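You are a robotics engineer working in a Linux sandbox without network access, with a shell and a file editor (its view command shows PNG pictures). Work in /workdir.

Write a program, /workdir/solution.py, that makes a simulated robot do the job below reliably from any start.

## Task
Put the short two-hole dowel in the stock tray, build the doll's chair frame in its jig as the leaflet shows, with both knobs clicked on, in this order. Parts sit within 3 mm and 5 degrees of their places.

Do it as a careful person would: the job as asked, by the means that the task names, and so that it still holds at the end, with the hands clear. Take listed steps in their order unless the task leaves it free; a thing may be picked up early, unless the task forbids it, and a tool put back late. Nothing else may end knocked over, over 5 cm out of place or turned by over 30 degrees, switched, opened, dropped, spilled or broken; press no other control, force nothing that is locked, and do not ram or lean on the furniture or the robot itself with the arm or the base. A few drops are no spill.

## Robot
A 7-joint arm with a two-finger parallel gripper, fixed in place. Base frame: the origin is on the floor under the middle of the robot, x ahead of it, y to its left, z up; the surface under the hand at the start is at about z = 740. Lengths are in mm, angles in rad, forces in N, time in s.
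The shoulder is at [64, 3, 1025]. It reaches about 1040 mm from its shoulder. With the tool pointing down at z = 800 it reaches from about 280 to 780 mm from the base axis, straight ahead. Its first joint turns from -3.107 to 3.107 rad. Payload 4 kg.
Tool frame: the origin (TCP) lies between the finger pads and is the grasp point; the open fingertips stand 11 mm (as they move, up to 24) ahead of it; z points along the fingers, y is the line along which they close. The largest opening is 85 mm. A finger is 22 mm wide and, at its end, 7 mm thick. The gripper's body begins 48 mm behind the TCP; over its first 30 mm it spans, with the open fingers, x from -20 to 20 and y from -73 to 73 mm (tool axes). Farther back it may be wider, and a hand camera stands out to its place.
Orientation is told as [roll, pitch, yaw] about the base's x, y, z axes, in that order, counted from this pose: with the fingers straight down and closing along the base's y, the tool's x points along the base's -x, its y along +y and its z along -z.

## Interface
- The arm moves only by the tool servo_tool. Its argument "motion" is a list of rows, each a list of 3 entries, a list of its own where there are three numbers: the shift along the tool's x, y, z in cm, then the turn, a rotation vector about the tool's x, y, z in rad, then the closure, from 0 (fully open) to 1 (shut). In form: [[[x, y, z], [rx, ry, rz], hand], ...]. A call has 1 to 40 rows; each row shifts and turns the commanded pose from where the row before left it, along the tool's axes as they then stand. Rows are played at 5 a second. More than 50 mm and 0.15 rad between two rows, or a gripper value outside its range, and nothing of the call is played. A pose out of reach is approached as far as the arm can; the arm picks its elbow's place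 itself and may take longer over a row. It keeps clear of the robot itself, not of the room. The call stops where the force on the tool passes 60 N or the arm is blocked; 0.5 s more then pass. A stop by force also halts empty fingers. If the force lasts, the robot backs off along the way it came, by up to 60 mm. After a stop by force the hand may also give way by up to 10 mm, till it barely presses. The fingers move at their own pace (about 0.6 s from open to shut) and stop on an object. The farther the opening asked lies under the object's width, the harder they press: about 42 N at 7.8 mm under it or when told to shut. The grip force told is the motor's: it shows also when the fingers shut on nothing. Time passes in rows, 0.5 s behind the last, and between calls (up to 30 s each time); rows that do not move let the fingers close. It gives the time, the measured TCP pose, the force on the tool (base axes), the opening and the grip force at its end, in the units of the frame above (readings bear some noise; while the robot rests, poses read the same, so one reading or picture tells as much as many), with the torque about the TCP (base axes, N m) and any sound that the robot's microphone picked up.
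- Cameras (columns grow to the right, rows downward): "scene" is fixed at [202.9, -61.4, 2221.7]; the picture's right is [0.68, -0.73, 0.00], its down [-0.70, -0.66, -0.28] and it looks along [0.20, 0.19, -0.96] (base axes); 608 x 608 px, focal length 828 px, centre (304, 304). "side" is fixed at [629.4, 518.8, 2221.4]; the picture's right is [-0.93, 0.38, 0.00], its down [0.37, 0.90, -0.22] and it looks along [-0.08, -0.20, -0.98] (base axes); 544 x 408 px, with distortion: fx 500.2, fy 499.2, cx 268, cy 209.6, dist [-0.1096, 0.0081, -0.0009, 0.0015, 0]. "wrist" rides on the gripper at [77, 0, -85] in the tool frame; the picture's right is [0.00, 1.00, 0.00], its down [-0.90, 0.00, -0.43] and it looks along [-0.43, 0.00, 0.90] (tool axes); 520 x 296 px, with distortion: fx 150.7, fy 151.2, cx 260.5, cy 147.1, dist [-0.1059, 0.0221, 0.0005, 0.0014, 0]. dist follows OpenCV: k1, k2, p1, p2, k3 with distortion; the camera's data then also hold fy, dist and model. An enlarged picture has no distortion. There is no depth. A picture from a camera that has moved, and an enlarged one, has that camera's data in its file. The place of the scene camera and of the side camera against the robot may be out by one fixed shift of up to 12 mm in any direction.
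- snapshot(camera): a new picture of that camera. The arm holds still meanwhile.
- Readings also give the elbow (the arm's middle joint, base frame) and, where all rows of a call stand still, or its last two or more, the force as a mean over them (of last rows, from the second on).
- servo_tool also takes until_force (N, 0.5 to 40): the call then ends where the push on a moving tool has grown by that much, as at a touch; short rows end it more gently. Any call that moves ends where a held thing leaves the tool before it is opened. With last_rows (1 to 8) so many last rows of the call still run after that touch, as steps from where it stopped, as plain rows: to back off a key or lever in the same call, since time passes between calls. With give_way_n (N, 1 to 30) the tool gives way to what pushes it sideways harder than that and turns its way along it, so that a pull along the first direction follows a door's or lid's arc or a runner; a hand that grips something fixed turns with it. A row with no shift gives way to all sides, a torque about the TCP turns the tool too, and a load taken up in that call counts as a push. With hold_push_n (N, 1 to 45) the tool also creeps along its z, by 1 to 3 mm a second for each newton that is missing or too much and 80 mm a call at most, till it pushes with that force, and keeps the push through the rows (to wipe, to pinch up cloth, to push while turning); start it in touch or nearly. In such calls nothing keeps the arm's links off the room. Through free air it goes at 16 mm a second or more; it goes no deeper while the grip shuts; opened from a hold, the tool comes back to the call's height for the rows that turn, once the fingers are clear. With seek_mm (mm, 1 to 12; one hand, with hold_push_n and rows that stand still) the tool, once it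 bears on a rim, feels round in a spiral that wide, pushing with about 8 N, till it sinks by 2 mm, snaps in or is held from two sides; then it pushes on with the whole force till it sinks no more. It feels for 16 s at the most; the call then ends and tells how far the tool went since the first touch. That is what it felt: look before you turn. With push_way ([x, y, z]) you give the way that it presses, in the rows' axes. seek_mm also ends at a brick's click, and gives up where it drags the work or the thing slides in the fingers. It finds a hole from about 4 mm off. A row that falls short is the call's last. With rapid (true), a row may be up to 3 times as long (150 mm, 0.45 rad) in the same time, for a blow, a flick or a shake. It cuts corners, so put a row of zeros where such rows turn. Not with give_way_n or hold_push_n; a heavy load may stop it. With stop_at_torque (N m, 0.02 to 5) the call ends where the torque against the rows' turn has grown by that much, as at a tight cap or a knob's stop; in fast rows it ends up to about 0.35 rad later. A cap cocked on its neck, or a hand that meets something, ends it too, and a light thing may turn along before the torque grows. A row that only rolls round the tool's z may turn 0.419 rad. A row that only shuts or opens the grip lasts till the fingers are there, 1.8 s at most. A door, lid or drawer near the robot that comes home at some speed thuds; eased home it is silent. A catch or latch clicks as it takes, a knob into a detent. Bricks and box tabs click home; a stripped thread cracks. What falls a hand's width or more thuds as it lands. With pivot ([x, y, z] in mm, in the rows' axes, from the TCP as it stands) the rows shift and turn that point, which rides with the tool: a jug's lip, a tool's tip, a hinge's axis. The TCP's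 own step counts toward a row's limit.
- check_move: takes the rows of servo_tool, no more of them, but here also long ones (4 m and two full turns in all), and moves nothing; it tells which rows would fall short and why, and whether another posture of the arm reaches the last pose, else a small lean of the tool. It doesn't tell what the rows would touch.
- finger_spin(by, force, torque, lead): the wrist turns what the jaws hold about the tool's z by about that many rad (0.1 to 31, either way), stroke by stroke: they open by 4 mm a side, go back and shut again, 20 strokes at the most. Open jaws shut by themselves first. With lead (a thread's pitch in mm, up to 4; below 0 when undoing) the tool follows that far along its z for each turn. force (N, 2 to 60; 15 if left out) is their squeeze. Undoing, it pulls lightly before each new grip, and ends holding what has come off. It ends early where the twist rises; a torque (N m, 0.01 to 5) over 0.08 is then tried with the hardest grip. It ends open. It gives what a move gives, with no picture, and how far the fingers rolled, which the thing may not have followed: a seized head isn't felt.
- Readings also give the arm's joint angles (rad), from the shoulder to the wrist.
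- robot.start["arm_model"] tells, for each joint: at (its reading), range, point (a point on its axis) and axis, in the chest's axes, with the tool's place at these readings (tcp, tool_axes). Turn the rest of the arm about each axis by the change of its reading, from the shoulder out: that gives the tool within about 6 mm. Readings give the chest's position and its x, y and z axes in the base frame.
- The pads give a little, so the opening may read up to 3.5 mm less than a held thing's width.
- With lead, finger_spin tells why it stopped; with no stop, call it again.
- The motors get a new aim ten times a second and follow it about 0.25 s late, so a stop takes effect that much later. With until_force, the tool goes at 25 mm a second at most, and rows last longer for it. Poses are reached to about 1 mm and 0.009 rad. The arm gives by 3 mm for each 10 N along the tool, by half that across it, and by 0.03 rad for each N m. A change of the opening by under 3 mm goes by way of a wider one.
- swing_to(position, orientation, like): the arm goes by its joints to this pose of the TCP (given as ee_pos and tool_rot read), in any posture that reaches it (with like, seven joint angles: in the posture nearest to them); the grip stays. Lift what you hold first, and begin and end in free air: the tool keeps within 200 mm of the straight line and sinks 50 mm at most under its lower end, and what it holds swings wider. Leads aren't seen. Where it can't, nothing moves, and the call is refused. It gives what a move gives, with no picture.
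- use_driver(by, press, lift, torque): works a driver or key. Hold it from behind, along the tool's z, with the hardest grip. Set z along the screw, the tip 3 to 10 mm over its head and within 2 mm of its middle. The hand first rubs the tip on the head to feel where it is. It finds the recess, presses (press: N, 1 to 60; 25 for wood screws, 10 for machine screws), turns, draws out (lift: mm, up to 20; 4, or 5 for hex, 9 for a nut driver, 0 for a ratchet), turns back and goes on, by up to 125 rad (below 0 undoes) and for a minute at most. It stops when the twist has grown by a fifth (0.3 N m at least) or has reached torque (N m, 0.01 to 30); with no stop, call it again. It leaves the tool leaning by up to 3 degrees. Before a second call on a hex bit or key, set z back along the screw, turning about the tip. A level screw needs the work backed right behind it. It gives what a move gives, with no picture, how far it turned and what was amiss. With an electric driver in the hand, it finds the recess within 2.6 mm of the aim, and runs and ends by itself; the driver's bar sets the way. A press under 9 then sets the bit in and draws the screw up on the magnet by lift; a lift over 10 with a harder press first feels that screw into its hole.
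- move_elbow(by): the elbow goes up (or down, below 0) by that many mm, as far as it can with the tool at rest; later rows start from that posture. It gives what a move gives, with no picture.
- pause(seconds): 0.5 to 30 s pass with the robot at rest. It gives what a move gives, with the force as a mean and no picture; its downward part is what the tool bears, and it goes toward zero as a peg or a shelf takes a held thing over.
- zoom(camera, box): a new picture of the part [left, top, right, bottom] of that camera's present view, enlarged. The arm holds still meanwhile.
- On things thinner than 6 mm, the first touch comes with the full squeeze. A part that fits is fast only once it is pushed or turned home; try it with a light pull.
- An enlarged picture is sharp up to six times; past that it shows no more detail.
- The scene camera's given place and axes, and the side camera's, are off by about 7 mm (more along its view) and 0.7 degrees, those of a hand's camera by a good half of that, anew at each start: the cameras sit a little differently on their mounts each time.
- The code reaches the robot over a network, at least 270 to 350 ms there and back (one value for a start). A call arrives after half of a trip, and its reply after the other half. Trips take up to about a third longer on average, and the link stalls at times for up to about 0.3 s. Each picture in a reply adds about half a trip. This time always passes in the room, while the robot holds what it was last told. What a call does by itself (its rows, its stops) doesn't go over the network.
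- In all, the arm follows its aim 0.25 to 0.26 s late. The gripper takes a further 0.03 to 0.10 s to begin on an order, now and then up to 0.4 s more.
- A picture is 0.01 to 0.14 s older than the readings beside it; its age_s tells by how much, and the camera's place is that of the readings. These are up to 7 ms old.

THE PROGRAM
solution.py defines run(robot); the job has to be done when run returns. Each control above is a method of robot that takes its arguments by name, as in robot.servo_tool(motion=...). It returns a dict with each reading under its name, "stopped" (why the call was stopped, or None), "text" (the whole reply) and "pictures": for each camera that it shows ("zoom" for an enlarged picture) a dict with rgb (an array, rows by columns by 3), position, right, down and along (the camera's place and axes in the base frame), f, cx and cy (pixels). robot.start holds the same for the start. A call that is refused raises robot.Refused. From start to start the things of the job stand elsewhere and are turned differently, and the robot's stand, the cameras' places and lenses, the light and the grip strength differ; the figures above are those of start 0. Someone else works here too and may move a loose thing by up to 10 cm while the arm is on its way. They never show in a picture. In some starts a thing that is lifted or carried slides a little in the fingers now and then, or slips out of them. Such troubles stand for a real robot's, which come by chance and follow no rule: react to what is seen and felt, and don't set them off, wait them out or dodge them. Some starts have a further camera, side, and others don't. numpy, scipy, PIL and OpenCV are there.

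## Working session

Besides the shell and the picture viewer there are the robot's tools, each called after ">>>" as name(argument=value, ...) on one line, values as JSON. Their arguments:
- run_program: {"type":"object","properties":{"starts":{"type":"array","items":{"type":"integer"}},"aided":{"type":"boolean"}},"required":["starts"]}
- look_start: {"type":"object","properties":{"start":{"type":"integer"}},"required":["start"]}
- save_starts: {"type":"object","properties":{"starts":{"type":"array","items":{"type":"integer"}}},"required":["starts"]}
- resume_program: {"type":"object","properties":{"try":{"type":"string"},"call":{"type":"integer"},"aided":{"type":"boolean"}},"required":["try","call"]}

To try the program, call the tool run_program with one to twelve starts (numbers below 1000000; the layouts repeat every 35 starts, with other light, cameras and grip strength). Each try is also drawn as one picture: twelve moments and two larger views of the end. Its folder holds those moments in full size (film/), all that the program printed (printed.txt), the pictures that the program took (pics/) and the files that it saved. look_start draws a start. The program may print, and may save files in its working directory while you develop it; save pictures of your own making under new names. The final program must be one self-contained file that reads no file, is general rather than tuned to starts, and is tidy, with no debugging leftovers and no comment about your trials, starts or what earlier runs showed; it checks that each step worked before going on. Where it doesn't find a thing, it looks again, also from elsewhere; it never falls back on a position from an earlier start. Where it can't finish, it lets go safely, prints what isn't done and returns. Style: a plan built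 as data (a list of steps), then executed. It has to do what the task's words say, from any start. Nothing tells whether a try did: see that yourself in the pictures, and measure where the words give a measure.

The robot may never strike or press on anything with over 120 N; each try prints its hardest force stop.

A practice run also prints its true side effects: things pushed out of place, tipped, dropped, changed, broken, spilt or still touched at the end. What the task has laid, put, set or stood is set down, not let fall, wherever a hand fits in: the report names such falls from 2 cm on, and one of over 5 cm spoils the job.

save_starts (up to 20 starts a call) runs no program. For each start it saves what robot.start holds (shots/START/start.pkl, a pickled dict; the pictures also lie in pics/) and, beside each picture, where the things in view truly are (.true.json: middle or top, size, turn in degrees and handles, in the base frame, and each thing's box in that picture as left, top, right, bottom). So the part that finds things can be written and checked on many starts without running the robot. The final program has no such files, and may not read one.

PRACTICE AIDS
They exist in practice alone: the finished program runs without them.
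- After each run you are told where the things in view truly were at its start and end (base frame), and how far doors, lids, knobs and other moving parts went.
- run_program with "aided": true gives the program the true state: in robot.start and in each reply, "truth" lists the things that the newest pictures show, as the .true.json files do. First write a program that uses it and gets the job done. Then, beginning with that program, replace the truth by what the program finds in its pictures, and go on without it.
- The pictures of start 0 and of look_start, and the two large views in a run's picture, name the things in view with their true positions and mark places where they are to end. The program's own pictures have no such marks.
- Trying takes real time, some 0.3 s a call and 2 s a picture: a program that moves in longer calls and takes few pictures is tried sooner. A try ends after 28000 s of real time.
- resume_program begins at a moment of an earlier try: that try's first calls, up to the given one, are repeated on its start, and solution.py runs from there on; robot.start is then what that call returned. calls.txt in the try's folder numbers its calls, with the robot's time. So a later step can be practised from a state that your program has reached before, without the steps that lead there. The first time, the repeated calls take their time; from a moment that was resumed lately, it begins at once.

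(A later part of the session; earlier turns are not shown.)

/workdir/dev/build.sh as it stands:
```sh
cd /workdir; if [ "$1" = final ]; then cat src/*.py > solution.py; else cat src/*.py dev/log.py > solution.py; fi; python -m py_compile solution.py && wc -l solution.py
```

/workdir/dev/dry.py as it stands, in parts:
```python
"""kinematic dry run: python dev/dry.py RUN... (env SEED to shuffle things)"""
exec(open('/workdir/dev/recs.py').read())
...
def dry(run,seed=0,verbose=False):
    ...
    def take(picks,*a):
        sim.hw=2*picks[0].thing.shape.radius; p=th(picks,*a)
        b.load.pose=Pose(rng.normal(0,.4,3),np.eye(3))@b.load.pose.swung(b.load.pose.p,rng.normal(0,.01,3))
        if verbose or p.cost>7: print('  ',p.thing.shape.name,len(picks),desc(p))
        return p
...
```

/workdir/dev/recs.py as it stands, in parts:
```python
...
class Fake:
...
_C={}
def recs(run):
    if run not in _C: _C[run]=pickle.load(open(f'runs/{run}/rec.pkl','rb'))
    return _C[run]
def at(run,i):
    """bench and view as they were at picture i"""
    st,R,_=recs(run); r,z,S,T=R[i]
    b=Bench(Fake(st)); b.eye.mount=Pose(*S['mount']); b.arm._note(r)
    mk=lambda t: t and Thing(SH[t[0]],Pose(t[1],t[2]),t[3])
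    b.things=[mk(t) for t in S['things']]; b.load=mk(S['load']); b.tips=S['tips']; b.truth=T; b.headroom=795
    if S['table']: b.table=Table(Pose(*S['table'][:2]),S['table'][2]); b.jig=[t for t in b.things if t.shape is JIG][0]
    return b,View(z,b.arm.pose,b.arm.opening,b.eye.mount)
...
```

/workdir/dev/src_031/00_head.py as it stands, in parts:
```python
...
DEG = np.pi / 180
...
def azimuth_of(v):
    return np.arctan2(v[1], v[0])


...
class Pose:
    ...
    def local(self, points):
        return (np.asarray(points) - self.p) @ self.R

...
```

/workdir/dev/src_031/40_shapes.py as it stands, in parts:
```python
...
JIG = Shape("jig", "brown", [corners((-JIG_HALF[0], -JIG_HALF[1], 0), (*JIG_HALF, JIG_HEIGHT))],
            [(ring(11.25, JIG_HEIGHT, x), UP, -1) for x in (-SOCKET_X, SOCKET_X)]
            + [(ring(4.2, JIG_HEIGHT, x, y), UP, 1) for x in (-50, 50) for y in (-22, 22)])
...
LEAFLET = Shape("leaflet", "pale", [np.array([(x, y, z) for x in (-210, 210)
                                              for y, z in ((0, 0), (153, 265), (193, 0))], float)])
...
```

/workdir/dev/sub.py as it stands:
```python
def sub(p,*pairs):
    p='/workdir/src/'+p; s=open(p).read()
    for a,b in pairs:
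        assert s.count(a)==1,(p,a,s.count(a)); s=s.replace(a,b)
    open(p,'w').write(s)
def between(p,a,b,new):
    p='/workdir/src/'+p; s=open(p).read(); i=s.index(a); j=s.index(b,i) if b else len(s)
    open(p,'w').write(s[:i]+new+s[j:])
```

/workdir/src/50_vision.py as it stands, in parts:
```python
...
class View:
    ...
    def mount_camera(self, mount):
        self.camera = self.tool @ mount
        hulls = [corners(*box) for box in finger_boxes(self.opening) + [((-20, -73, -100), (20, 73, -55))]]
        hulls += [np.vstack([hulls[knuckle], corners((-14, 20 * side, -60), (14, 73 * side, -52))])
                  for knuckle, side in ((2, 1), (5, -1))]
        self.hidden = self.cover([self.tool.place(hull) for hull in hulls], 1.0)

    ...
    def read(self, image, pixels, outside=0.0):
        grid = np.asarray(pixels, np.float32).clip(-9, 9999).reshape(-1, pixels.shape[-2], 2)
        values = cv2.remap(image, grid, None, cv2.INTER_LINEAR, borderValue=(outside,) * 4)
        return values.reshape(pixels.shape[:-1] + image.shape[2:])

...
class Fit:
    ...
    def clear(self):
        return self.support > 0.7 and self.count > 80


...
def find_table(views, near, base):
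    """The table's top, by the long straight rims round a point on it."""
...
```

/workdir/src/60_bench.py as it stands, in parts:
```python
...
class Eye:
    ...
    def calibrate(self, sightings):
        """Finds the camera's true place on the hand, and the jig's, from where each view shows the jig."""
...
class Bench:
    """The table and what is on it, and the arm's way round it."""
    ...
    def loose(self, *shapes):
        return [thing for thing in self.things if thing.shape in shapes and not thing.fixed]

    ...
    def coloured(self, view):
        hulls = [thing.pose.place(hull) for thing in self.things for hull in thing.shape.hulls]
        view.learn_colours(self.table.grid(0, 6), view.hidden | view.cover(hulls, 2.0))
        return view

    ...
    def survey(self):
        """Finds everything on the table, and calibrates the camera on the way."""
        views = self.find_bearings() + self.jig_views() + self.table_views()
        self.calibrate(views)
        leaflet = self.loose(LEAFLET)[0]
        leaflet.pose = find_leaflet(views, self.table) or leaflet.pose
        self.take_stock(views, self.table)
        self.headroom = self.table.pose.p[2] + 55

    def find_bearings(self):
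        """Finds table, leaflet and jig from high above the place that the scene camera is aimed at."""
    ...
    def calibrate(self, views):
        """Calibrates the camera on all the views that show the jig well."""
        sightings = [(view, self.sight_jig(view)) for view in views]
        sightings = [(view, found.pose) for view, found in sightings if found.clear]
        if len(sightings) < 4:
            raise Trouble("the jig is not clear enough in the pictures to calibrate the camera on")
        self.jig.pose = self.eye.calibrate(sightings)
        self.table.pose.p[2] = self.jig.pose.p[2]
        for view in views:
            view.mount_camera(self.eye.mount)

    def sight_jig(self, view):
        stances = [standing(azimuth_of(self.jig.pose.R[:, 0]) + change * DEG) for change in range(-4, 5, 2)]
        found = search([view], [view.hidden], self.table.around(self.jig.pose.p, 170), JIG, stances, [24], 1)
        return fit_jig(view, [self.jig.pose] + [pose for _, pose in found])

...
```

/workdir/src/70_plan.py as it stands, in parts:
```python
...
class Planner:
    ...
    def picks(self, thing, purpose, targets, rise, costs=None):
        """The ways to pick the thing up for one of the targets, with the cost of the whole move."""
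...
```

```bash
cd /workdir && python - <<'EOF'
s=open('dev/dry.py').read()
s=s.replace("        sim.hw=2*picks[0].thing.shape.radius; p=th(picks,*a)\n","        if not picks: return None\n        sim.hw=2*picks[0].thing.shape.radius; p=th(picks,*a)\n        if not p: print('   no route'); return None\n")
open('dev/dry.py','w').write(s)
EOF
cat > dev/bear.py <<'EOF'
"""re-run find_bearings and the jig sightings on recorded pictures"""
exec(open('/workdir/dev/recs.py').read())
for run in sys.argv[1:]:
    st,R,S=recs(run); b=Bench(Fake(st)); it=iter(range(2))
    b.go_to_one_of=lambda *a:None; b.eye.shoot=lambda box:at(run,next(it))[1]
    try: V=b.find_bearings()
    except StopIteration: print(run,'NOT FOUND'); continue
    ref=[t for t in S['things'] if t[0]=='jig'][0]; lf=[t for t in S['things'] if t[0]=='leaflet'][0]
    V+=[b.coloured(at(run,i)[1]) for i in range(2,11)]
    print(run,'jig',(b.jig.pose.p-ref[1]).round(),'leaflet',(b.things[0].pose.p-lf[1]).round(),'table',b.table.half,(b.table.pose.p-S['table'][0]).round(),''.join('x' if b.sight_jig(v).clear else '.' for v in V),flush=True); _C.clear()
EOF
(python dev/dry.py 031_start254 031_start225 031_start230 022_start16 022_start29 > /tmp/dry.txt 2>&1 &); timeout 560 python dev/bear.py 031_start226 $(ls runs | grep -E "^(031|029)_" | grep -v 226); cat /tmp/dry.txt
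```

```text
031_start226 jig [182. 356.   0.] leaflet [ -0. -19.   0.] table [535. 350.] [0. 2. 0.] xx.....xx.x
029_start208 jig [ 2. -2. -0.] leaflet [11. -6. -0.] table [537.5 352.5] [ 0.  0. -0.] xxxxx.xxx..
029_start210 jig [-1. -4.  0.] leaflet [ 3. -3.  0.] table [535. 350.] [0. 0. 0.] xxxxx..xx.x
029_start211 jig [-1.  4.  0.] leaflet [-6.  5.  0.] table [532.5 350. ] [-2. -2.  0.] xxxxx.xxx.x
029_start212 jig [6. 2. 0.] leaflet [ 11. -11.   0.] table [535. 350.] [0. 0. 0.] xxxxx.xxx..
029_start213 jig [ 1.  5. -0.] leaflet [ 3.  3. -0.] table [532.5 347.5] [ 0.  0. -0.] xxxxx..xx.x
029_start214 jig [ 1.  2. -0.] leaflet [-6.  6. -0.] table [522.5 342.5] [ 0.  0. -0.] xxxxx.xxx.x
029_start215 jig [-1. -2. -0.] leaflet [-8.  8. -0.] table [527.5 347.5] [ 0.  0. -0.] xxxxx..xx..
029_start216 jig [ 4. -5.  0.] leaflet [ 3. -3.  0.] table [532.5 350. ] [0. 0. 0.] xxxxx.xxx..
029_start217 jig [-2. -1. -0.] leaflet [-3.  3. -0.] table [525.  347.5] [ 0.  0. -0.] xxxxx.xxx.x
029_start218 jig [-0. -3.  1.] leaflet [0. 0. 1.] table [535. 350.] [0. 0. 1.] xxxxx..xx.x
029_start219 jig [-2. -1.  0.] leaflet [8. 3. 0.] table [537.5 352.5] [0. 0. 0.] xxxxx.xxx.x
029_start220 jig [5. 0. 0.] leaflet [-6.  6.  0.] table [532.5 347.5] [0. 0. 0.] xxxxx.xxx.x
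031_start221 jig [0. 1. 0.] leaflet [-1.  1.  0.] table [525.  342.5] [-2. -1.  0.] xxxxx.xxx..
031_start222 jig [-7.  3.  0.] leaflet [-8.  3.  0.] table [520. 340.] [0. 0. 0.] xxxxx.xxx.x
031_start223 jig [6. 6. 1.] leaflet [12.  4.  1.] table [542.5 355. ] [0. 0. 1.] xxxxx.xxx..
031_start224 jig [ 1. -2.  0.] leaflet [-0. -4.  0.] table [520. 340.] [0. 0. 0.] xxxxx..xx..
031_start225 jig [-3.  4. -0.] leaflet [-3. -3. -0.] table [530.  347.5] [ 2.  2. -0.] xxxxx.xxx.x
031_start227 jig [ 3. -1.  0.] leaflet [ 8. -9.  0.] table [527.5 347.5] [0. 0. 0.] xxxxx..xx.x
031_start228 jig [-3. -4.  0.] leaflet [-2. 22.  0.] table [542.5 355. ] [-3.  1.  0.] xxxxx..xx..
031_start229 jig [-3.  1.  1.] leaflet [-4.  4.  1.] table [517.5 340. ] [0. 0. 1.] xxxxx.xxxxx
031_start230 jig [2. 3. 0.] leaflet [ 0. 12.  0.] table [530. 345.] [0. 0. 0.] xxxxx..xx..
031_start231 jig [-1.  1.  0.] leaflet [-6.  6.  0.] table [535. 350.] [0. 0. 0.] xxxxx.xxx.x
031_start254 jig [  2. -12.   0.] leaflet [  6. -11.   0.] table [522.5 340. ] [0. 0. 0.] xxxxx.xxx.x
031_start254 []
   left at [-392. -245.   11.]
thread the second orange bead on: the orange bead had to be moved first
   cpu 163 swings 73
```

```bash
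cd /workdir && cat > /tmp/t5.py <<'EOF'
exec(open('/workdir/dev/recs.py').read())
for run in sys.argv[1:]:
    R=recs(run)[1]; n=next(i for i,r in enumerate(R) if len(r[2]['things'])>2); b,_=at(run,n)
    b.things=[t for t in b.things if t.shape in (JIG,LEAFLET)]; V=[at(run,i)[1] for i in range(n)]
    for v in V: v.mount_camera(b.eye.mount); b.coloured(v)
    out=[]
    for W in (V[:2],V):
        t0=time.time(); T=find_table(W,b.table.pose.p,b.arm.kin.shoulder); l=b.table.pose.local(T.pose.p)
        out.append('%s shift %s az %.1f (jig %.1f) %.0fs'%(T.half,l[:2].round(),(azimuth_of(T.pose.R[:,0])-azimuth_of(b.table.pose.R[:,0]))/DEG,((azimuth_of(T.pose.R[:,0])-azimuth_of(b.jig.pose.R[:,0]))/DEG+90)%180-90,time.time()-t0))
    print(run,b.table.half,out,flush=True); _C.clear()
EOF
timeout 500 python /tmp/t5.py 031_start228 031_start229 031_start223 031_start222 031_start254 031_start225; cat /tmp/dry.txt
```

```text
031_start228 [542.5 352.5] ['[530.  347.5] shift [ 3. 10.] az -0.6 (jig -0.3) 5s', '[527.5 347.5] shift [ 5. 10.] az -0.6 (jig -0.3) 24s']
031_start229 [517.5 340. ] ['[530.  347.5] shift [3. 5.] az -0.5 (jig 0.0) 5s', '[527.5 350. ] shift [0. 7.] az -1.0 (jig -0.5) 23s']
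031_start223 [542.5 355. ] ['[532.5 347.5] shift [ -0. -10.] az -0.2 (jig -0.2) 4s', '[532.5 347.5] shift [ -0. -10.] az -0.2 (jig -0.2) 22s']
031_start222 [520. 340.] ['[530. 345.] shift [12.  3.] az 0.0 (jig 0.2) 4s', '[530.  347.5] shift [13.  5.] az -0.5 (jig -0.3) 22s']
031_start254 [522.5 340. ] ['[530.  342.5] shift [-17.   0.] az -0.6 (jig 0.2) 4s', '[530. 345.] shift [-17.   3.] az -0.6 (jig 0.2) 23s']
031_start225 [530. 345.] ['[530.  347.5] shift [3. 5.] az -0.4 (jig -0.5) 5s', '[530.  347.5] shift [2. 0.] az 0.1 (jig 0.0) 22s']
031_start254 []
   left at [-392. -245.   11.]
thread the second orange bead on: the orange bead had to be moved first
   cpu 163 swings 73
031_start225 []
   left at [-400. -250.   12.]
click the second knob on: the knob had to be moved first
   cpu 233 swings 68
```

```bash
cd /workdir && cat > /tmp/e4.py <<'EOF'
exec(open('/workdir/dev/sub.py').read())
sub('60_bench.py',
('''        self.calibrate(views)
        leaflet = self.loose(LEAFLET)[0]
''','''        self.calibrate(views)
        self.table = find_table(views, np.append(self.table.pose.p[:2], self.jig.pose.p[2]), self.arm.kin.shoulder)
        leaflet = self.loose(LEAFLET)[0]
'''),
('''        self.table.pose.p[2] = self.jig.pose.p[2]
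''',''))
EOF
python /tmp/e4.py; for r in 031_start222 031_start224; do n=$(grep -n "did not come" runs/$r/log.txt | head -1 | cut -d: -f1); m=$(head -$n runs/$r/log.txt | grep -n "> take_hold" | tail -1 | cut -d: -f1); sed -n "$m,$((n+4))p" runs/$r/log.txt | grep -v "zoom\|travel  $\|travel  \[\|swing_to\|servo_tool 3 " | cut -c1-200; echo; done; for r in runs/02[6789]_* runs/031_*; do grep -v "^t \|^Stopped" $r/printed.txt | sed 's/.*: //' | uniq; done | sort | uniq -c | sort -rn
```

```text
 826.4 #323          > take_hold  [34] True
 830.4 #324            . servo_tool 2  [ 488.8  348.  1044.1] F [-0.   0.1 -0.1] w 32.0 0.2  
 837.5 #326            < travel Hold(lean 82 roll 16 p[-33.7   0.   24.2] tilt 17 yroll 15 cost 5.0 q[0.3 1.2 0.  0.5 0.1 1.2 1.7]) 
 839.0 #327            > confirm  <rail [845.  184.3 752.3]>
 839.0 #327              > gone_from_view 
 839.0 #328              < gone_from_view [] 
 839.0 #328              > measure  <rail [845.  184.3 752.3]> 0
 839.0 #329              < measure Fit([844.6 184.7 752.4] ax[-46.5  88.5  -0. ] sup 1.00 n233) 
 841.8 #330            . servo_tool 4  [823.  215.6 815.7] F [ 0.4  0.1 -0.7] w 32.0 0.1  
 845.0 #331            . servo_tool 12 {'until_force': 5} [822.4 213.6 776.6] F [-0.1  0.2  0.7] w 32.0 0.1  
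 847.1 #332            . servo_tool 6 {'until_force': 4} [822.4 213.9 771.1] F [-0.1  0.5 -0.2] w 32.0 0.1  
 847.1 #332            > measure  <rail [844.6 184.7 752.4]>
 847.1 #333            < measure Fit([845.5 185.2 752.4] ax[-48.4  87.5  -0. ] sup 0.01 n202) 
 850.3 #334            . servo_tool 5  [822.5 212.3 849.3] F [-0.1 -0.2  0.2] w 32.0 0.0  
 850.3 #334            > gone_from_view 
 850.3 #335            < gone_from_view [] 
 850.3 #335            > find_again  [<rail [844.6 184.7 752.4]>]
 850.3 #335              > search_for  rail [844.6 184.7 752.4]
 873.5 #344                > take_stock  [, , ] 
 873.5 #344          ! take_hold the rail did not come between the fingers
 873.5 #344        ! pick_up the rail did not come between the fingers
 873.5 #344      ! fetch the rail did not come between the fingers
 873.5 #344    ! attempt the rail did not come between the fingers
 873.5 #344    > attempt  thread the upper rail on by its inner holes

 719.7 #274          > take_hold  [445] False
 729.6 #275            . servo_tool 2  [ 439.6 -100.5 1044.4] F [0.1 0.2 0.2] w 32.5 0.1  
 739.1 #277            < travel Hold(lean 42 roll 0 p[-4.5  0.  17.5] tilt 42 yroll 0 cost 3.2 q[-0.2  0.9 -0.5  1.4 -0.1  1.4  2.4]) 
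 740.5 #278            > confirm  <green bead [423.  154.6 751. ]>
 740.5 #278              > gone_from_view 
 740.5 #279              < gone_from_view [] 
 740.5 #279              > measure  <green bead [423.  154.6 751. ]> 0
 740.5 #280              < measure Fit([423.4 155.1 751. ] ax[  0.  -0. 100.] sup 1.00 n194) 
 743.2 #281            . servo_tool 4  [431.6 152.7 812.5] F [ 0.   0.3 -0.2] w 32.5 0.1  
 746.0 #282            . servo_tool 10 {'until_force': 5} [430.2 150.2 771.9] F [-0.3  0.   0.2] w 32.5 0.0  
 747.8 #283            . servo_tool 5 {'until_force': 4} [428.8 150.  765.5] F [ 0.1  0.  -0.4] w 32.5 0.0  
 747.8 #283            > measure  <green bead [423.4 155.1 751. ]>
 747.8 #284            < measure Fit([421.5 154.4 751. ] ax[  0.  -0. 100.] sup 0.09 n248) 
 750.1 #285            . servo_tool 5  [431.1 149.5 846.4] F [-0.1 -0.   0.6] w 32.5 0.1  
 750.1 #285            > gone_from_view 
 750.1 #286            < gone_from_view [] 
 750.1 #286            > find_again  [<green bead [423.4 155.1 751. ]>]
 750.1 #286              > search_for  green bead [423.4 155.1 751. ]
 777.4 #296                > take_stock  [, , ] 
 777.4 #296          ! take_hold the green bead did not come between the fingers
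 777.4 #296        ! pick_up the green bead did not come between the fingers
 777.4 #296      ! fetch the green bead did not come between the fingers
 777.4 #296    ! attempt the green bead did not come between the fingers
 777.4 #296    > attempt  thread the first green bead on

      8 the rail had to be moved first
      7 the held thing left the tool; the commanded pose is now the measured one
      5 the rail did not come between the fingers
      3 there is no clear way to go
      3 the orange bead had to be moved first
      3 the knob was not where it had been
      3 the green bead did not come between the fingers
      3 seen from close by, the rail needs another grip
      2 the orange bead did not come between the fingers
      2 the knob cannot be gripped where it lies
      2 no dowel was found
      1 the rod has swung in the fingers
      1 the rod cannot be made out in the fingers
      1 the orange bead was not in its place
      1 the knob was not in its place
      1 the knob had to be moved first
      1 the knob did not go in
      1 the knob did not come between the fingers
      1 the green bead was not in its place
      1 the dowel was not in its place
      1 the dowel did not come between the fingers
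      1 no click was heard
      1 a move fell short
```

```bash
cd /workdir && sh dev/build.sh && rm -rf dev/src_032 && cp -r src dev/src_032; cat /tmp/dry.txt
```

```text
2113 solution.py
031_start254 []
   left at [-392. -245.   11.]
thread the second orange bead on: the orange bead had to be moved first
   cpu 163 swings 73
031_start225 []
   left at [-400. -250.   12.]
click the second knob on: the knob had to be moved first
   cpu 233 swings 68
```

>>> run_program(starts=[254,225,226,232,233,234,235,236,237,238,239,240])

```text
start 254: the program ran to its end; ended at 1213 s after 488 calls; force stops 0; side effects: none; picture: runs/032_start254/film.png
truly, at the start (base frame, mm): short two-hole dowel middle [554.0, -8.0, 753.0], turned -47.0 degrees; stock tray inside top [350.0, 320.0, 745.0], turned 128.0 degrees; knobbed rod middle [700.0, 130.0, 758.0], turned 45.0 degrees; four-hole rail middle [662.0, 96.0, 765.0], turned -45.0 degrees; frame bead middle [204.0, 452.0, 751.0], turned -52.0 degrees; frame bead middle [438.0, 629.0, 751.0], turned 126.0 degrees; corded sleeve middle [592.0, 394.0, 774.0], turned -120.0 degrees; knobbed rod middle [736.0, 166.0, 758.0], turned 45.0 degrees; four-hole rail middle [770.0, 204.0, 765.0], turned -45.0 degrees; frame bead middle [197.0, 635.0, 751.0], turned -146.0 degrees; frame bead middle [514.0, 605.0, 751.0], turned -167.0 degrees; corded sleeve middle [534.0, 469.0, 774.0], turned 153.0 degrees; end knob middle [259.0, 537.0, 752.0], turned -43.0 degrees; end knob middle [554.0, 571.0, 752.0], turned -44.0 degrees; stock tray middle [350.0, 320.0, 755.0], turned 128.0 degrees
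truly, at the end (base frame, mm): short two-hole dowel middle [349.0, 319.0, 758.0], turned -52.0 degrees; stock tray inside top [350.0, 320.0, 745.0], turned 128.0 degrees; knobbed rod middle [469.0, 451.0, 847.0], turned 90.0 degrees; four-hole rail middle [531.0, 389.0, 922.0], turned -45.0 degrees; frame bead middle [469.0, 452.0, 808.0], turned -52.0 degrees; frame bead middle [593.0, 327.0, 898.0], turned 76.0 degrees; corded sleeve middle [592.0, 326.0, 853.0], turned -131.0 degrees; knobbed rod middle [593.0, 327.0, 847.0], turned 68.0 degrees; four-hole rail middle [531.0, 389.0, 785.0], turned -45.0 degrees; frame bead middle [593.0, 327.0, 808.0], turned 144.0 degrees; frame bead middle [469.0, 452.0, 898.0], turned 164.0 degrees; corded sleeve middle [468.0, 451.0, 853.0], turned 143.0 degrees; end knob middle [593.0, 327.0, 948.0], turned -22.0 degrees; end knob middle [469.0, 451.0, 948.0], turned -42.0 degrees; stock tray middle [350.0, 320.0, 755.0], turned 128.0 degrees; long dowel rest middle [696.0, 130.0, 748.0], turned -45.0 degrees
thread the second orange bead on: the orange bead had to be moved first
click the second knob on: the knob did not come between the fingers
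t 1212.6 calls 467 pics 114

start 225: the program ran to its end; ended at 1141 s after 453 calls; force stops 0; side effects: none; picture: runs/032_start225/film.png
truly, at the start (base frame, mm): short two-hole dowel middle [573.0, -26.0, 765.0], turned -54.0 degrees; stock tray inside top [284.0, 341.0, 745.0], turned -35.0 degrees; knobbed rod middle [661.0, 34.0, 758.0], turned 36.0 degrees; four-hole rail middle [619.0, 7.0, 765.0], turned -54.0 degrees; frame bead middle [279.0, 616.0, 751.0], turned -36.0 degrees; frame bead middle [157.0, 623.0, 751.0], turned -67.0 degrees; corded sleeve middle [538.0, 418.0, 774.0], turned -6.0 degrees; knobbed rod middle [703.0, 64.0, 758.0], turned 36.0 degrees; four-hole rail middle [742.0, 96.0, 765.0], turned -54.0 degrees; frame bead middle [305.0, 539.0, 751.0], turned -129.0 degrees; frame bead middle [384.0, 502.0, 751.0], turned -121.0 degrees; corded sleeve middle [463.0, 538.0, 774.0], turned 52.0 degrees; end knob middle [562.0, 352.0, 752.0], turned 78.0 degrees; end knob middle [384.0, 624.0, 752.0], turned -17.0 degrees; long dowel rest middle [658.0, 35.0, 748.0], turned -54.0 degrees
truly, at the end (base frame, mm): short two-hole dowel middle [285.0, 342.0, 758.0], turned -35.0 degrees; stock tray inside top [284.0, 341.0, 745.0], turned -35.0 degrees; knobbed rod middle [433.0, 416.0, 847.0], turned 90.0 degrees; four-hole rail middle [495.0, 354.0, 922.0], turned -45.0 degrees; frame bead middle [557.0, 292.0, 808.0], turned -86.0 degrees; frame bead middle [557.0, 292.0, 898.0], turned -117.0 degrees; corded sleeve middle [433.0, 417.0, 853.0], turned -16.0 degrees; knobbed rod middle [557.0, 292.0, 847.0], turned 92.0 degrees; four-hole rail middle [495.0, 354.0, 785.0], turned -45.0 degrees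; frame bead middle [433.0, 416.0, 808.0], turned -148.0 degrees; frame bead middle [433.0, 416.0, 898.0], turned -122.0 degrees; corded sleeve middle [558.0, 292.0, 853.0], turned 22.0 degrees; end knob middle [433.0, 416.0, 948.0], turned 49.0 degrees; end knob middle [557.0, 292.0, 948.0], turned -87.0 degrees; stock tray middle [284.0, 341.0, 755.0], turned -35.0 degrees; long dowel rest middle [657.0, 34.0, 748.0], turned -54.0 degrees
click the second knob on: the knob had to be moved first
t 1140.2 calls 441 pics 109

start 226: the program ran to its end; ended at 1198 s after 441 calls; force stops 0; side effects: none; picture: runs/032_start226/film.png
truly, at the start (base frame, mm): short two-hole dowel middle [314.0, -522.0, 753.0], turned 89.0 degrees; stock tray inside top [329.0, -124.0, 745.0], turned 98.0 degrees; knobbed rod middle [472.0, -477.0, 758.0], turned 8.0 degrees; four-hole rail middle [446.0, -187.0, 753.0], turned 91.0 degrees; frame bead middle [386.0, 147.0, 751.0], turned -115.0 degrees; frame bead middle [608.0, -70.0, 751.0], turned -23.0 degrees; corded sleeve middle [424.0, 79.0, 774.0], turned -31.0 degrees; knobbed rod middle [522.0, -470.0, 758.0], turned 8.0 degrees; four-hole rail middle [611.0, -362.0, 753.0], turned -101.0 degrees; frame bead middle [562.0, 53.0, 751.0], turned 75.0 degrees; frame bead middle [274.0, 229.0, 751.0], turned -131.0 degrees; corded sleeve middle [428.0, 5.0, 774.0], turned -143.0 degrees; end knob middle [633.0, -159.0, 752.0], turned -55.0 degrees; end knob middle [568.0, 121.0, 752.0], turned -40.0 degrees; long dowel rest middle [469.0, -475.0, 748.0], turned -82.0 degrees; stock tray middle [329.0, -124.0, 755.0], turned 98.0 degrees
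truly, at the end (base frame, mm): short two-hole dowel middle [330.0, -125.0, 758.0], turned -82.0 degrees; stock tray inside top [329.0, -124.0, 745.0], turned 98.0 degrees; knobbed rod middle [499.0, -62.0, 847.0], turned 45.0 degrees; four-hole rail middle [500.0, -150.0, 922.0], turned 90.0 degrees; frame bead middle [500.0, -62.0, 808.0], turned -65.0 degrees; frame bead middle [500.0, -238.0, 898.0], turned -43.0 degrees; corded sleeve middle [501.0, -238.0, 853.0], turned -50.0 degrees; knobbed rod middle [500.0, -238.0, 847.0], turned 23.0 degrees; four-hole rail middle [500.0, -150.0, 785.0], turned -90.0 degrees; frame bead middle [500.0, -238.0, 808.0], turned 26.0 degrees; frame bead middle [500.0, -62.0, 898.0], turned 139.0 degrees; corded sleeve middle [499.0, -62.0, 853.0], turned -133.0 degrees; end knob middle [500.0, -238.0, 948.0], turned -84.0 degrees; end knob middle [499.0, -62.0, 948.0], turned -41.0 degrees; stock tray middle [329.0, -124.0, 755.0], turned 98.0 degrees; long dowel rest middle [469.0, -475.0, 748.0], turned -82.0 degrees
thread the lower rail on by its inner holes: seen from close by, the rail needs another grip
thread the upper rail on by its inner holes: the rail had to be moved first
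t 1197.8 calls 441 pics 109

start 232: the program ran to its end; ended at 1175 s after 452 calls; force stops 0; side effects: none; picture: runs/032_start232/film.png
truly, at the start (base frame, mm): short two-hole dowel middle [606.0, 19.0, 765.0], turned -51.0 degrees; stock tray inside top [262.0, 262.0, 745.0], turned -45.0 degrees; knobbed rod middle [691.0, 84.0, 758.0], turned 38.0 degrees; four-hole rail middle [650.0, 54.0, 765.0], turned -51.0 degrees; frame bead middle [512.0, 404.0, 751.0], turned 131.0 degrees; frame bead middle [346.0, 286.0, 751.0], turned 101.0 degrees; corded sleeve middle [296.0, 370.0, 774.0], turned -141.0 degrees; knobbed rod middle [731.0, 115.0, 758.0], turned 38.0 degrees; four-hole rail middle [769.0, 149.0, 765.0], turned -51.0 degrees; frame bead middle [362.0, 560.0, 751.0], turned 136.0 degrees; frame bead middle [114.0, 543.0, 751.0], turned 100.0 degrees; corded sleeve middle [259.0, 568.0, 774.0], turned -74.0 degrees; end knob middle [294.0, 504.0, 752.0], turned 78.0 degrees; end knob middle [264.0, 406.0, 752.0], turned -91.0 degrees; long dowel rest middle [688.0, 84.0, 748.0], turned -51.0 degrees
truly, at the end (base frame, mm): short two-hole dowel middle [262.0, 261.0, 758.0], turned -45.0 degrees; stock tray inside top [262.0, 262.0, 745.0], turned -45.0 degrees; knobbed rod middle [397.0, 381.0, 847.0], turned 102.0 degrees; four-hole rail middle [460.0, 318.0, 922.0], turned -45.0 degrees; frame bead middle [398.0, 381.0, 808.0], turned 151.0 degrees; frame bead middle [398.0, 381.0, 898.0], turned 51.0 degrees; corded sleeve middle [397.0, 381.0, 853.0], turned -140.0 degrees; knobbed rod middle [522.0, 256.0, 847.0], turned -60.0 degrees; four-hole rail middle [459.0, 318.0, 785.0], turned -45.0 degrees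; frame bead middle [521.0, 256.0, 808.0], turned 116.0 degrees; frame bead middle [521.0, 256.0, 898.0], turned 37.0 degrees; corded sleeve middle [522.0, 256.0, 853.0], turned -124.0 degrees; end knob middle [522.0, 256.0, 948.0], turned 38.0 degrees; end knob middle [398.0, 381.0, 948.0], turned -122.0 degrees; stock tray middle [262.0, 262.0, 755.0], turned -45.0 degrees; long dowel rest middle [688.0, 85.0, 748.0], turned -51.0 degrees
thread the first green bead on: the green bead did not come between the fingers
t 1174.6 calls 432 pics 108

start 233: the program ran to its end; ended at 1873 s after 839 calls; force stops 0; side effects: none; picture: runs/032_start233/film.png
truly, at the start (base frame, mm): short two-hole dowel middle [400.0, -485.0, 765.0], turned -85.0 degrees; stock tray inside top [300.0, -58.0, 745.0], turned 98.0 degrees; knobbed rod middle [507.0, -478.0, 758.0], turned 5.0 degrees; four-hole rail middle [456.0, -480.0, 765.0], turned -85.0 degrees; frame bead middle [534.0, 106.0, 751.0], turned -109.0 degrees; frame bead middle [620.0, 5.0, 751.0], turned 140.0 degrees; corded sleeve middle [324.0, 158.0, 774.0], turned -61.0 degrees; knobbed rod middle [558.0, -473.0, 758.0], turned 5.0 degrees; four-hole rail middle [648.0, -533.0, 753.0], turned -96.0 degrees; frame bead middle [395.0, 266.0, 751.0], turned -104.0 degrees; frame bead middle [581.0, -57.0, 751.0], turned 143.0 degrees; corded sleeve middle [564.0, 37.0, 774.0], turned 151.0 degrees; end knob middle [408.0, -61.0, 752.0], turned -32.0 degrees; end knob middle [490.0, 252.0, 752.0], turned 35.0 degrees; long dowel rest middle [504.0, -476.0, 748.0], turned -85.0 degrees
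truly, at the end (base frame, mm): short two-hole dowel middle [297.0, -58.0, 758.0], turned -82.0 degrees; stock tray inside top [300.0, -58.0, 745.0], turned 98.0 degrees; knobbed rod middle [500.0, -62.0, 847.0], turned 67.0 degrees; four-hole rail middle [499.0, -150.0, 785.0], turned -90.0 degrees; frame bead middle [499.0, -62.0, 808.0], turned -148.0 degrees; frame bead middle [500.0, -238.0, 898.0], turned 120.0 degrees; corded sleeve middle [499.0, -62.0, 853.0], turned -131.0 degrees; knobbed rod middle [500.0, -238.0, 847.0], turned 45.0 degrees; four-hole rail middle [648.0, -533.0, 753.0], turned -96.0 degrees; frame bead middle [500.0, -238.0, 808.0], turned -174.0 degrees; frame bead middle [750.0, 387.0, 751.0], turned -61.0 degrees; corded sleeve middle [500.0, -238.0, 853.0], turned 135.0 degrees; end knob middle [408.0, -61.0, 752.0], turned -32.0 degrees; end knob middle [490.0, 252.0, 752.0], turned 35.0 degrees; long dowel rest middle [504.0, -476.0, 748.0], turned -84.0 degrees
thread the second green bead on: a swing was stopped: the held thing left the tool; the commanded pose is now the measured one
thread the second green bead on: the green bead was not in its place
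thread the second green bead on: no green bead was found
thread the second green bead on: no green bead was found
thread the second green bead on: no green bead was found
thread the second green bead on: no green bead was found
thread the second green bead on: no green bead was found
thread the second green bead on: no green bead was found
thread the second green bead on: no green bead was found
thread the second green bead on: no green bead was found
Stopped: all attempts to thread the second green bead on failed. Not done: thread the second green bead on; thread the upper rail on by its inner holes; click the first knob on; click the second knob on.
t 1872.4 calls 839 pics 247

start 234: the program ran to its end; ended at 1029 s after 409 calls; force stops 0; side effects: none; picture: runs/032_start234/film.png
truly, at the start (base frame, mm): short two-hole dowel middle [635.0, -77.0, 765.0], turned -70.0 degrees; stock tray inside top [347.0, 243.0, 745.0], turned 140.0 degrees; knobbed rod middle [736.0, -43.0, 758.0], turned 20.0 degrees; four-hole rail middle [687.0, -58.0, 765.0], turned -70.0 degrees; frame bead middle [511.0, 589.0, 751.0], turned -101.0 degrees; frame bead middle [333.0, 533.0, 751.0], turned 175.0 degrees; corded sleeve middle [400.0, 437.0, 774.0], turned 133.0 degrees; knobbed rod middle [784.0, -25.0, 758.0], turned 20.0 degrees; four-hole rail middle [831.0, -5.0, 765.0], turned -70.0 degrees; frame bead middle [467.0, 268.0, 751.0], turned -2.0 degrees; frame bead middle [149.0, 546.0, 751.0], turned 23.0 degrees; corded sleeve middle [450.0, 511.0, 774.0], turned 86.0 degrees; end knob middle [494.0, 453.0, 752.0], turned -133.0 degrees; end knob middle [302.0, 455.0, 752.0], turned -175.0 degrees; stock tray middle [347.0,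 243.0, 755.0], turned 140.0 degrees; long dowel rest middle [733.0, -41.0, 748.0], turned -70.0 degrees
truly, at the end (base frame, mm): short two-hole dowel middle [347.0, 241.0, 758.0], turned -40.0 degrees; stock tray inside top [347.0, 243.0, 745.0], turned 140.0 degrees; knobbed rod middle [503.0, 345.0, 847.0], turned 81.0 degrees; four-hole rail middle [566.0, 283.0, 785.0], turned -45.0 degrees; frame bead middle [629.0, 221.0, 808.0], turned -111.0 degrees; frame bead middle [628.0, 221.0, 898.0], turned 104.0 degrees; corded sleeve middle [629.0, 221.0, 853.0], turned 112.0 degrees; knobbed rod middle [628.0, 221.0, 847.0], turned -22.0 degrees; four-hole rail middle [566.0, 283.0, 922.0], turned -45.0 degrees; frame bead middle [503.0, 345.0, 808.0], turned 17.0 degrees; frame bead middle [504.0, 345.0, 898.0], turned -26.0 degrees; corded sleeve middle [504.0, 344.0, 853.0], turned 56.0 degrees; end knob middle [503.0, 345.0, 948.0], turned -143.0 degrees; end knob middle [628.0, 221.0, 948.0], turned -165.0 degrees; stock tray middle [347.0, 243.0, 755.0], turned 140.0 degrees; chair frame leaflet middle [779.0, 341.0, 873.0], turned -43.0 degrees
t 1028.6 calls 409 pics 103

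start 235: the program ran to its end; ended at 1352 s after 538 calls; force stops 0; side effects: none; picture: runs/032_start235/film.png
truly, at the start (base frame, mm): short two-hole dowel middle [487.0, 22.0, 753.0], turned -52.0 degrees; stock tray inside top [297.0, 297.0, 745.0], turned -45.0 degrees; knobbed rod middle [648.0, 60.0, 758.0], turned 40.0 degrees; four-hole rail middle [607.0, 29.0, 765.0], turned -50.0 degrees; frame bead middle [365.0, 445.0, 751.0], turned 175.0 degrees; frame bead middle [301.0, 525.0, 751.0], turned -78.0 degrees; corded sleeve middle [543.0, 397.0, 774.0], turned 33.0 degrees; knobbed rod middle [686.0, 93.0, 758.0], turned 40.0 degrees; four-hole rail middle [713.0, 294.0, 753.0], turned -55.0 degrees; frame bead middle [85.0, 621.0, 751.0], turned -14.0 degrees; frame bead middle [496.0, 519.0, 751.0], turned 2.0 degrees; corded sleeve middle [214.0, 604.0, 774.0], turned -47.0 degrees; end knob middle [592.0, 457.0, 752.0], turned -51.0 degrees; end knob middle [386.0, 500.0, 752.0], turned 4.0 degrees; stock tray middle [297.0, 297.0, 755.0], turned -45.0 degrees
truly, at the end (base frame, mm): short two-hole dowel middle [297.0, 296.0, 758.0], turned -45.0 degrees; stock tray inside top [297.0, 297.0, 745.0], turned -45.0 degrees; knobbed rod middle [433.0, 416.0, 847.0], turned 89.0 degrees; four-hole rail middle [495.0, 354.0, 785.0], turned 135.0 degrees; frame bead middle [558.0, 292.0, 808.0], turned 175.0 degrees; frame bead middle [557.0, 291.0, 898.0], turned -98.0 degrees; corded sleeve middle [433.0, 416.0, 853.0], turned 19.0 degrees; knobbed rod middle [557.0, 292.0, 847.0], turned -22.0 degrees; four-hole rail middle [495.0, 354.0, 922.0], turned -45.0 degrees; frame bead middle [433.0, 416.0, 808.0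], turned -38.0 degrees; frame bead middle [434.0, 416.0, 898.0], turned 11.0 degrees; corded sleeve middle [557.0, 292.0, 853.0], turned -106.0 degrees; end knob middle [557.0, 292.0, 948.0], turned -101.0 degrees; end knob middle [433.0, 416.0, 948.0], turned -7.0 degrees; stock tray middle [297.0, 297.0, 755.0], turned -45.0 degrees; long dowel rest middle [644.0, 61.0, 748.0], turned -50.0 degrees
stand the second rod in the jig: a move was stopped: stopped in row 7: the held thing left the tool; the commanded pose is now the measured one
thread the first orange bead on: the orange bead is not in the fingers
thread the second sleeve on: the sleeve is not in the fingers
thread the second green bead on: the green bead did not come between the fingers
thread the upper rail on by its inner holes: the knob was not where it had been
t 1351.8 calls 526 pics 131

start 236: the program ran to its end; ended at 1209 s after 465 calls; force stops 0; side effects: none; picture: runs/032_start236/film.png
truly, at the start (base frame, mm): short two-hole dowel middle [654.0, -40.0, 753.0], turned 152.0 degrees; stock tray inside top [297.0, 297.0, 745.0], turned -45.0 degrees; knobbed rod middle [691.0, 121.0, 758.0], turned 45.0 degrees; four-hole rail middle [653.0, 86.0, 765.0], turned -45.0 degrees; frame bead middle [313.0, 454.0, 751.0], turned 67.0 degrees; frame bead middle [188.0, 616.0, 751.0], turned 19.0 degrees; corded sleeve middle [458.0, 648.0, 774.0], turned 44.0 degrees; knobbed rod middle [727.0, 157.0, 758.0], turned 45.0 degrees; four-hole rail middle [846.0, 246.0, 753.0], turned 136.0 degrees; frame bead middle [279.0, 654.0, 751.0], turned 150.0 degrees; frame bead middle [422.0, 312.0, 751.0], turned -45.0 degrees; corded sleeve middle [447.0, 505.0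, 774.0], turned 25.0 degrees; end knob middle [281.0, 507.0, 752.0], turned 150.0 degrees; end knob middle [219.0, 476.0, 752.0], turned 154.0 degrees; long dowel rest middle [687.0, 121.0, 748.0], turned -45.0 degrees
truly, at the end (base frame, mm): short two-hole dowel middle [295.0, 295.0, 758.0], turned 135.0 degrees; stock tray inside top [297.0, 297.0, 745.0], turned -45.0 degrees; knobbed rod middle [433.0, 416.0, 847.0], turned 96.0 degrees; four-hole rail middle [495.0, 354.0, 785.0], turned 135.0 degrees; frame bead middle [433.0, 416.0, 808.0], turned 67.0 degrees; frame bead middle [557.0, 292.0, 898.0], turned -31.0 degrees; corded sleeve middle [557.0, 292.0, 853.0], turned -13.0 degrees; knobbed rod middle [557.0, 292.0, 847.0], turned 67.0 degrees; four-hole rail middle [495.0, 355.0, 922.0], turned 135.0 degrees; frame bead middle [557.0, 292.0, 808.0], turned 84.0 degrees; frame bead middle [432.0, 417.0, 898.0], turned -35.0 degrees; corded sleeve middle [433.0, 416.0, 853.0], turned 15.0 degrees; end knob middle [557.0, 292.0, 948.0], turned 120.0 degrees; end knob middle [433.0, 416.0, 948.0], turned -170.0 degrees; stock tray middle [297.0, 297.0, 755.0], turned -45.0 degrees; long dowel rest middle [687.0, 121.0, 748.0], turned -45.0 degrees
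thread the upper rail on by its inner holes: the rail had to be moved first
t 1208.2 calls 448 pics 107

start 237: the program ran to its end; ended at 1320 s after 467 calls; force stops 0; side effects: none; picture: runs/032_start237/film.png
truly, at the start (base frame, mm): short two-hole dowel middle [689.0, -29.0, 765.0], turned -28.0 degrees; stock tray inside top [421.0, 229.0, 745.0], turned -49.0 degrees; knobbed rod middle [742.0, 64.0, 758.0], turned 61.0 degrees; four-hole rail middle [716.0, 20.0, 765.0], turned -28.0 degrees; frame bead middle [268.0, 396.0, 751.0], turned 116.0 degrees; frame bead middle [343.0, 568.0, 751.0], turned 15.0 degrees; corded sleeve middle [552.0, 476.0, 774.0], turned -100.0 degrees; knobbed rod middle [766.0, 109.0, 758.0], turned 61.0 degrees; four-hole rail middle [900.0, 144.0, 753.0], turned -45.0 degrees; frame bead middle [466.0, 437.0, 751.0], turned -59.0 degrees; frame bead middle [427.0, 390.0, 751.0], turned 164.0 degrees; corded sleeve middle [288.0, 467.0, 774.0], turned 101.0 degrees; end knob middle [563.0, 529.0, 752.0], turned -23.0 degrees; end knob middle [382.0, 618.0, 752.0], turned 115.0 degrees; stock tray middle [421.0, 229.0, 755.0], turned -49.0 degrees; long dowel rest middle [739.0, 63.0, 748.0], turned -28.0 degrees
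truly, at the end (base frame, mm): short two-hole dowel middle [423.0, 231.0, 758.0], turned -49.0 degrees; stock tray inside top [421.0, 229.0, 745.0], turned -49.0 degrees; knobbed rod middle [539.0, 381.0, 847.0], turned 68.0 degrees; four-hole rail middle [602.0, 318.0, 785.0], turned -45.0 degrees; frame bead middle [539.0, 381.0, 808.0], turned 87.0 degrees; frame bead middle [664.0, 256.0, 898.0], turned -36.0 degrees; corded sleeve middle [539.0, 380.0, 853.0], turned -110.0 degrees; knobbed rod middle [664.0, 256.0, 847.0], turned 45.0 degrees; four-hole rail middle [601.0, 318.0, 922.0], turned 135.0 degrees; frame bead middle [663.0, 256.0, 808.0], turned -39.0 degrees; frame bead middle [539.0, 381.0, 898.0], turned -176.0 degrees; corded sleeve middle [664.0, 257.0, 853.0], turned 30.0 degrees; end knob middle [664.0, 256.0, 948.0], turned -74.0 degrees; end knob middle [539.0, 381.0, 948.0], turned 50.0 degrees; stock tray middle [421.0, 229.0, 755.0], turned -49.0 degrees; long dowel rest middle [739.0, 63.0, 748.0], turned -28.0 degrees
thread the upper rail on by its inner holes: the rail had to be moved first
thread the upper rail on by its inner holes: the rail had to be moved first
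t 1319.2 calls 467 pics 113

start 238: the program ran to its end; ended at 1041 s after 406 calls; force stops 0; side effects: none; picture: runs/032_start238/film.png
truly, at the start (base frame, mm): short two-hole dowel middle [664.0, 78.0, 765.0], turned -49.0 degrees; stock tray inside top [370.0, 268.0, 745.0], turned 141.0 degrees; knobbed rod middle [746.0, 147.0, 758.0], turned 41.0 degrees; four-hole rail middle [706.0, 115.0, 765.0], turned -49.0 degrees; frame bead middle [403.0, 394.0, 751.0], turned 34.0 degrees; frame bead middle [310.0, 685.0, 751.0], turned 23.0 degrees; corded sleeve middle [302.0, 601.0, 774.0], turned 37.0 degrees; knobbed rod middle [784.0, 180.0, 758.0], turned 41.0 degrees; four-hole rail middle [628.0, 397.0, 753.0], turned -53.0 degrees; frame bead middle [275.0, 518.0, 751.0], turned 153.0 degrees; frame bead middle [496.0, 267.0, 751.0], turned 78.0 degrees; corded sleeve middle [437.0, 325.0, 774.0], turned -22.0 degrees; end knob middle [358.0, 446.0, 752.0], turned -57.0 degrees; end knob middle [437.0, 522.0, 752.0], turned -91.0 degrees; stock tray middle [370.0, 268.0, 755.0], turned 141.0 degrees
truly, at the end (base frame, mm): short two-hole dowel middle [370.0, 268.0, 758.0], turned -39.0 degrees; stock tray inside top [370.0, 268.0, 745.0], turned 141.0 degrees; knobbed rod middle [503.0, 416.0, 847.0], turned 78.0 degrees; four-hole rail middle [565.0, 354.0, 785.0], turned -45.0 degrees; frame bead middle [503.0, 416.0, 808.0], turned 44.0 degrees; frame bead middle [628.0, 292.0, 898.0], turned -17.0 degrees; corded sleeve middle [628.0, 292.0, 853.0], turned -3.0 degrees; knobbed rod middle [628.0, 292.0, 847.0], turned 47.0 degrees; four-hole rail middle [566.0, 354.0, 922.0], turned -45.0 degrees; frame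 bead middle [628.0, 292.0, 808.0], turned 113.0 degrees; frame bead middle [503.0, 416.0, 898.0], turned 139.0 degrees; corded sleeve middle [503.0, 416.0, 853.0], turned -42.0 degrees; end knob middle [628.0, 292.0, 948.0], turned -18.0 degrees; end knob middle [503.0, 416.0, 948.0], turned -111.0 degrees; stock tray middle [370.0, 268.0, 755.0], turned 141.0 degrees; long dowel rest middle [742.0, 147.0, 748.0], turned -48.0 degrees
t 1039.8 calls 406 pics 101

start 239: the program ran to its end; ended at 1091 s after 432 calls; force stops 0; side effects: none; picture: runs/032_start239/film.png
truly, at the start (base frame, mm): short two-hole dowel middle [652.0, -102.0, 763.0], turned -58.0 degrees; stock tray inside top [297.0, 226.0, 745.0], turned -45.0 degrees; knobbed rod middle [702.0, 21.0, 758.0], turned 32.0 degrees; four-hole rail middle [657.0, -3.0, 765.0], turned -59.0 degrees; frame bead middle [355.0, 320.0, 751.0], turned -74.0 degrees; frame bead middle [599.0, 287.0, 751.0], turned -7.0 degrees; corded sleeve middle [352.0, 466.0, 774.0], turned 89.0 degrees; knobbed rod middle [745.0, 48.0, 758.0], turned 32.0 degrees; four-hole rail middle [856.0, 50.0, 753.0], turned 107.0 degrees; frame bead middle [436.0, 241.0, 751.0], turned -161.0 degrees; frame bead middle [254.0, 459.0, 751.0], turned -90.0 degrees; corded sleeve middle [327.0, 381.0, 774.0], turned 175.0 degrees; end knob middle [127.0, 397.0, 752.0], turned -114.0 degrees; end knob middle [331.0, 599.0, 752.0], turned 18.0 degrees; stock tray middle [297.0, 226.0, 755.0], turned -45.0 degrees; chair frame leaflet middle [682.0, 396.0, 873.0], turned -47.0 degrees
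truly, at the end (base frame, mm): short two-hole dowel middle [296.0, 226.0, 758.0], turned -45.0 degrees; stock tray inside top [297.0, 226.0, 745.0], turned -45.0 degrees; knobbed rod middle [433.0, 345.0, 847.0], turned 90.0 degrees; four-hole rail middle [495.0, 283.0, 785.0], turned 135.0 degrees; frame bead middle [433.0, 345.0, 808.0], turned -83.0 degrees; frame bead middle [433.0, 345.0, 898.0], turned -17.0 degrees; corded sleeve middle [556.0, 221.0, 853.0], turned 59.0 degrees; knobbed rod middle [557.0, 221.0, 847.0], turned 90.0 degrees; four-hole rail middle [495.0, 283.0, 922.0], turned 135.0 degrees; frame bead middle [557.0, 220.0, 808.0], turned -161.0 degrees; frame bead middle [557.0, 221.0, 898.0], turned -72.0 degrees; corded sleeve middle [433.0, 345.0, 853.0], turned -176.0 degrees; end knob middle [433.0, 345.0, 948.0], turned 166.0 degrees; end knob middle [557.0, 220.0, 948.0], turned -61.0 degrees; stock tray middle [297.0, 226.0, 755.0], turned -45.0 degrees; chair frame leaflet middle [682.0, 396.0, 873.0], turned -47.0 degrees
thread the first green bead on: the green bead did not come between the fingers
t 1090.8 calls 428 pics 108

start 240: the program ran to its end; ended at 1058 s after 403 calls; force stops 0; side effects: none; picture: runs/032_start240/film.png
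truly, at the start (base frame, mm): short two-hole dowel middle [606.0, -59.0, 753.0], turned 106.0 degrees; stock tray inside top [368.0, 226.0, 745.0], turned -45.0 degrees; knobbed rod middle [762.0, -29.0, 758.0], turned 25.0 degrees; four-hole rail middle [715.0, -48.0, 765.0], turned -65.0 degrees; frame bead middle [296.0, 504.0, 751.0], turned -132.0 degrees; frame bead middle [640.0, 368.0, 751.0], turned 122.0 degrees; corded sleeve middle [564.0, 156.0, 774.0], turned -143.0 degrees; knobbed rod middle [808.0, -7.0, 758.0], turned 25.0 degrees; four-hole rail middle [853.0, 17.0, 765.0], turned -65.0 degrees; frame bead middle [539.0, 459.0, 751.0], turned -145.0 degrees; frame bead middle [437.0, 331.0, 751.0], turned 137.0 degrees; corded sleeve middle [504.0, 538.0, 774.0], turned -65.0 degrees; end knob middle [464.0, 435.0, 752.0], turned 135.0 degrees; end knob middle [305.0, 607.0, 752.0], turned -100.0 degrees; stock tray middle [368.0, 226.0, 755.0], turned -45.0 degrees
truly, at the end (base frame, mm): short two-hole dowel middle [367.0, 226.0, 758.0], turned 135.0 degrees; stock tray inside top [368.0, 226.0, 745.0], turned -45.0 degrees; knobbed rod middle [504.0, 345.0, 847.0], turned 82.0 degrees; four-hole rail middle [566.0, 283.0, 785.0], turned -45.0 degrees; frame bead middle [628.0, 221.0, 808.0], turned -161.0 degrees; frame bead middle [628.0, 221.0, 898.0], turned 102.0 degrees; corded sleeve middle [504.0, 344.0, 853.0], turned -143.0 degrees; knobbed rod middle [628.0, 221.0, 847.0], turned -45.0 degrees; four-hole rail middle [566.0, 283.0, 922.0], turned -45.0 degrees; frame bead middle [503.0, 345.0, 808.0], turned -165.0 degrees; frame bead middle [503.0, 345.0, 898.0], turned 157.0 degrees; corded sleeve middle [628.0, 220.0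, 853.0], turned -95.0 degrees; end knob middle [504.0, 345.0, 948.0], turned 124.0 degrees; end knob middle [628.0, 221.0, 948.0], turned 160.0 degrees; stock tray middle [368.0, 226.0, 755.0], turned -45.0 degrees; long dowel rest middle [759.0, -27.0, 748.0], turned -65.0 degrees
t 1056.7 calls 403 pics 101
```

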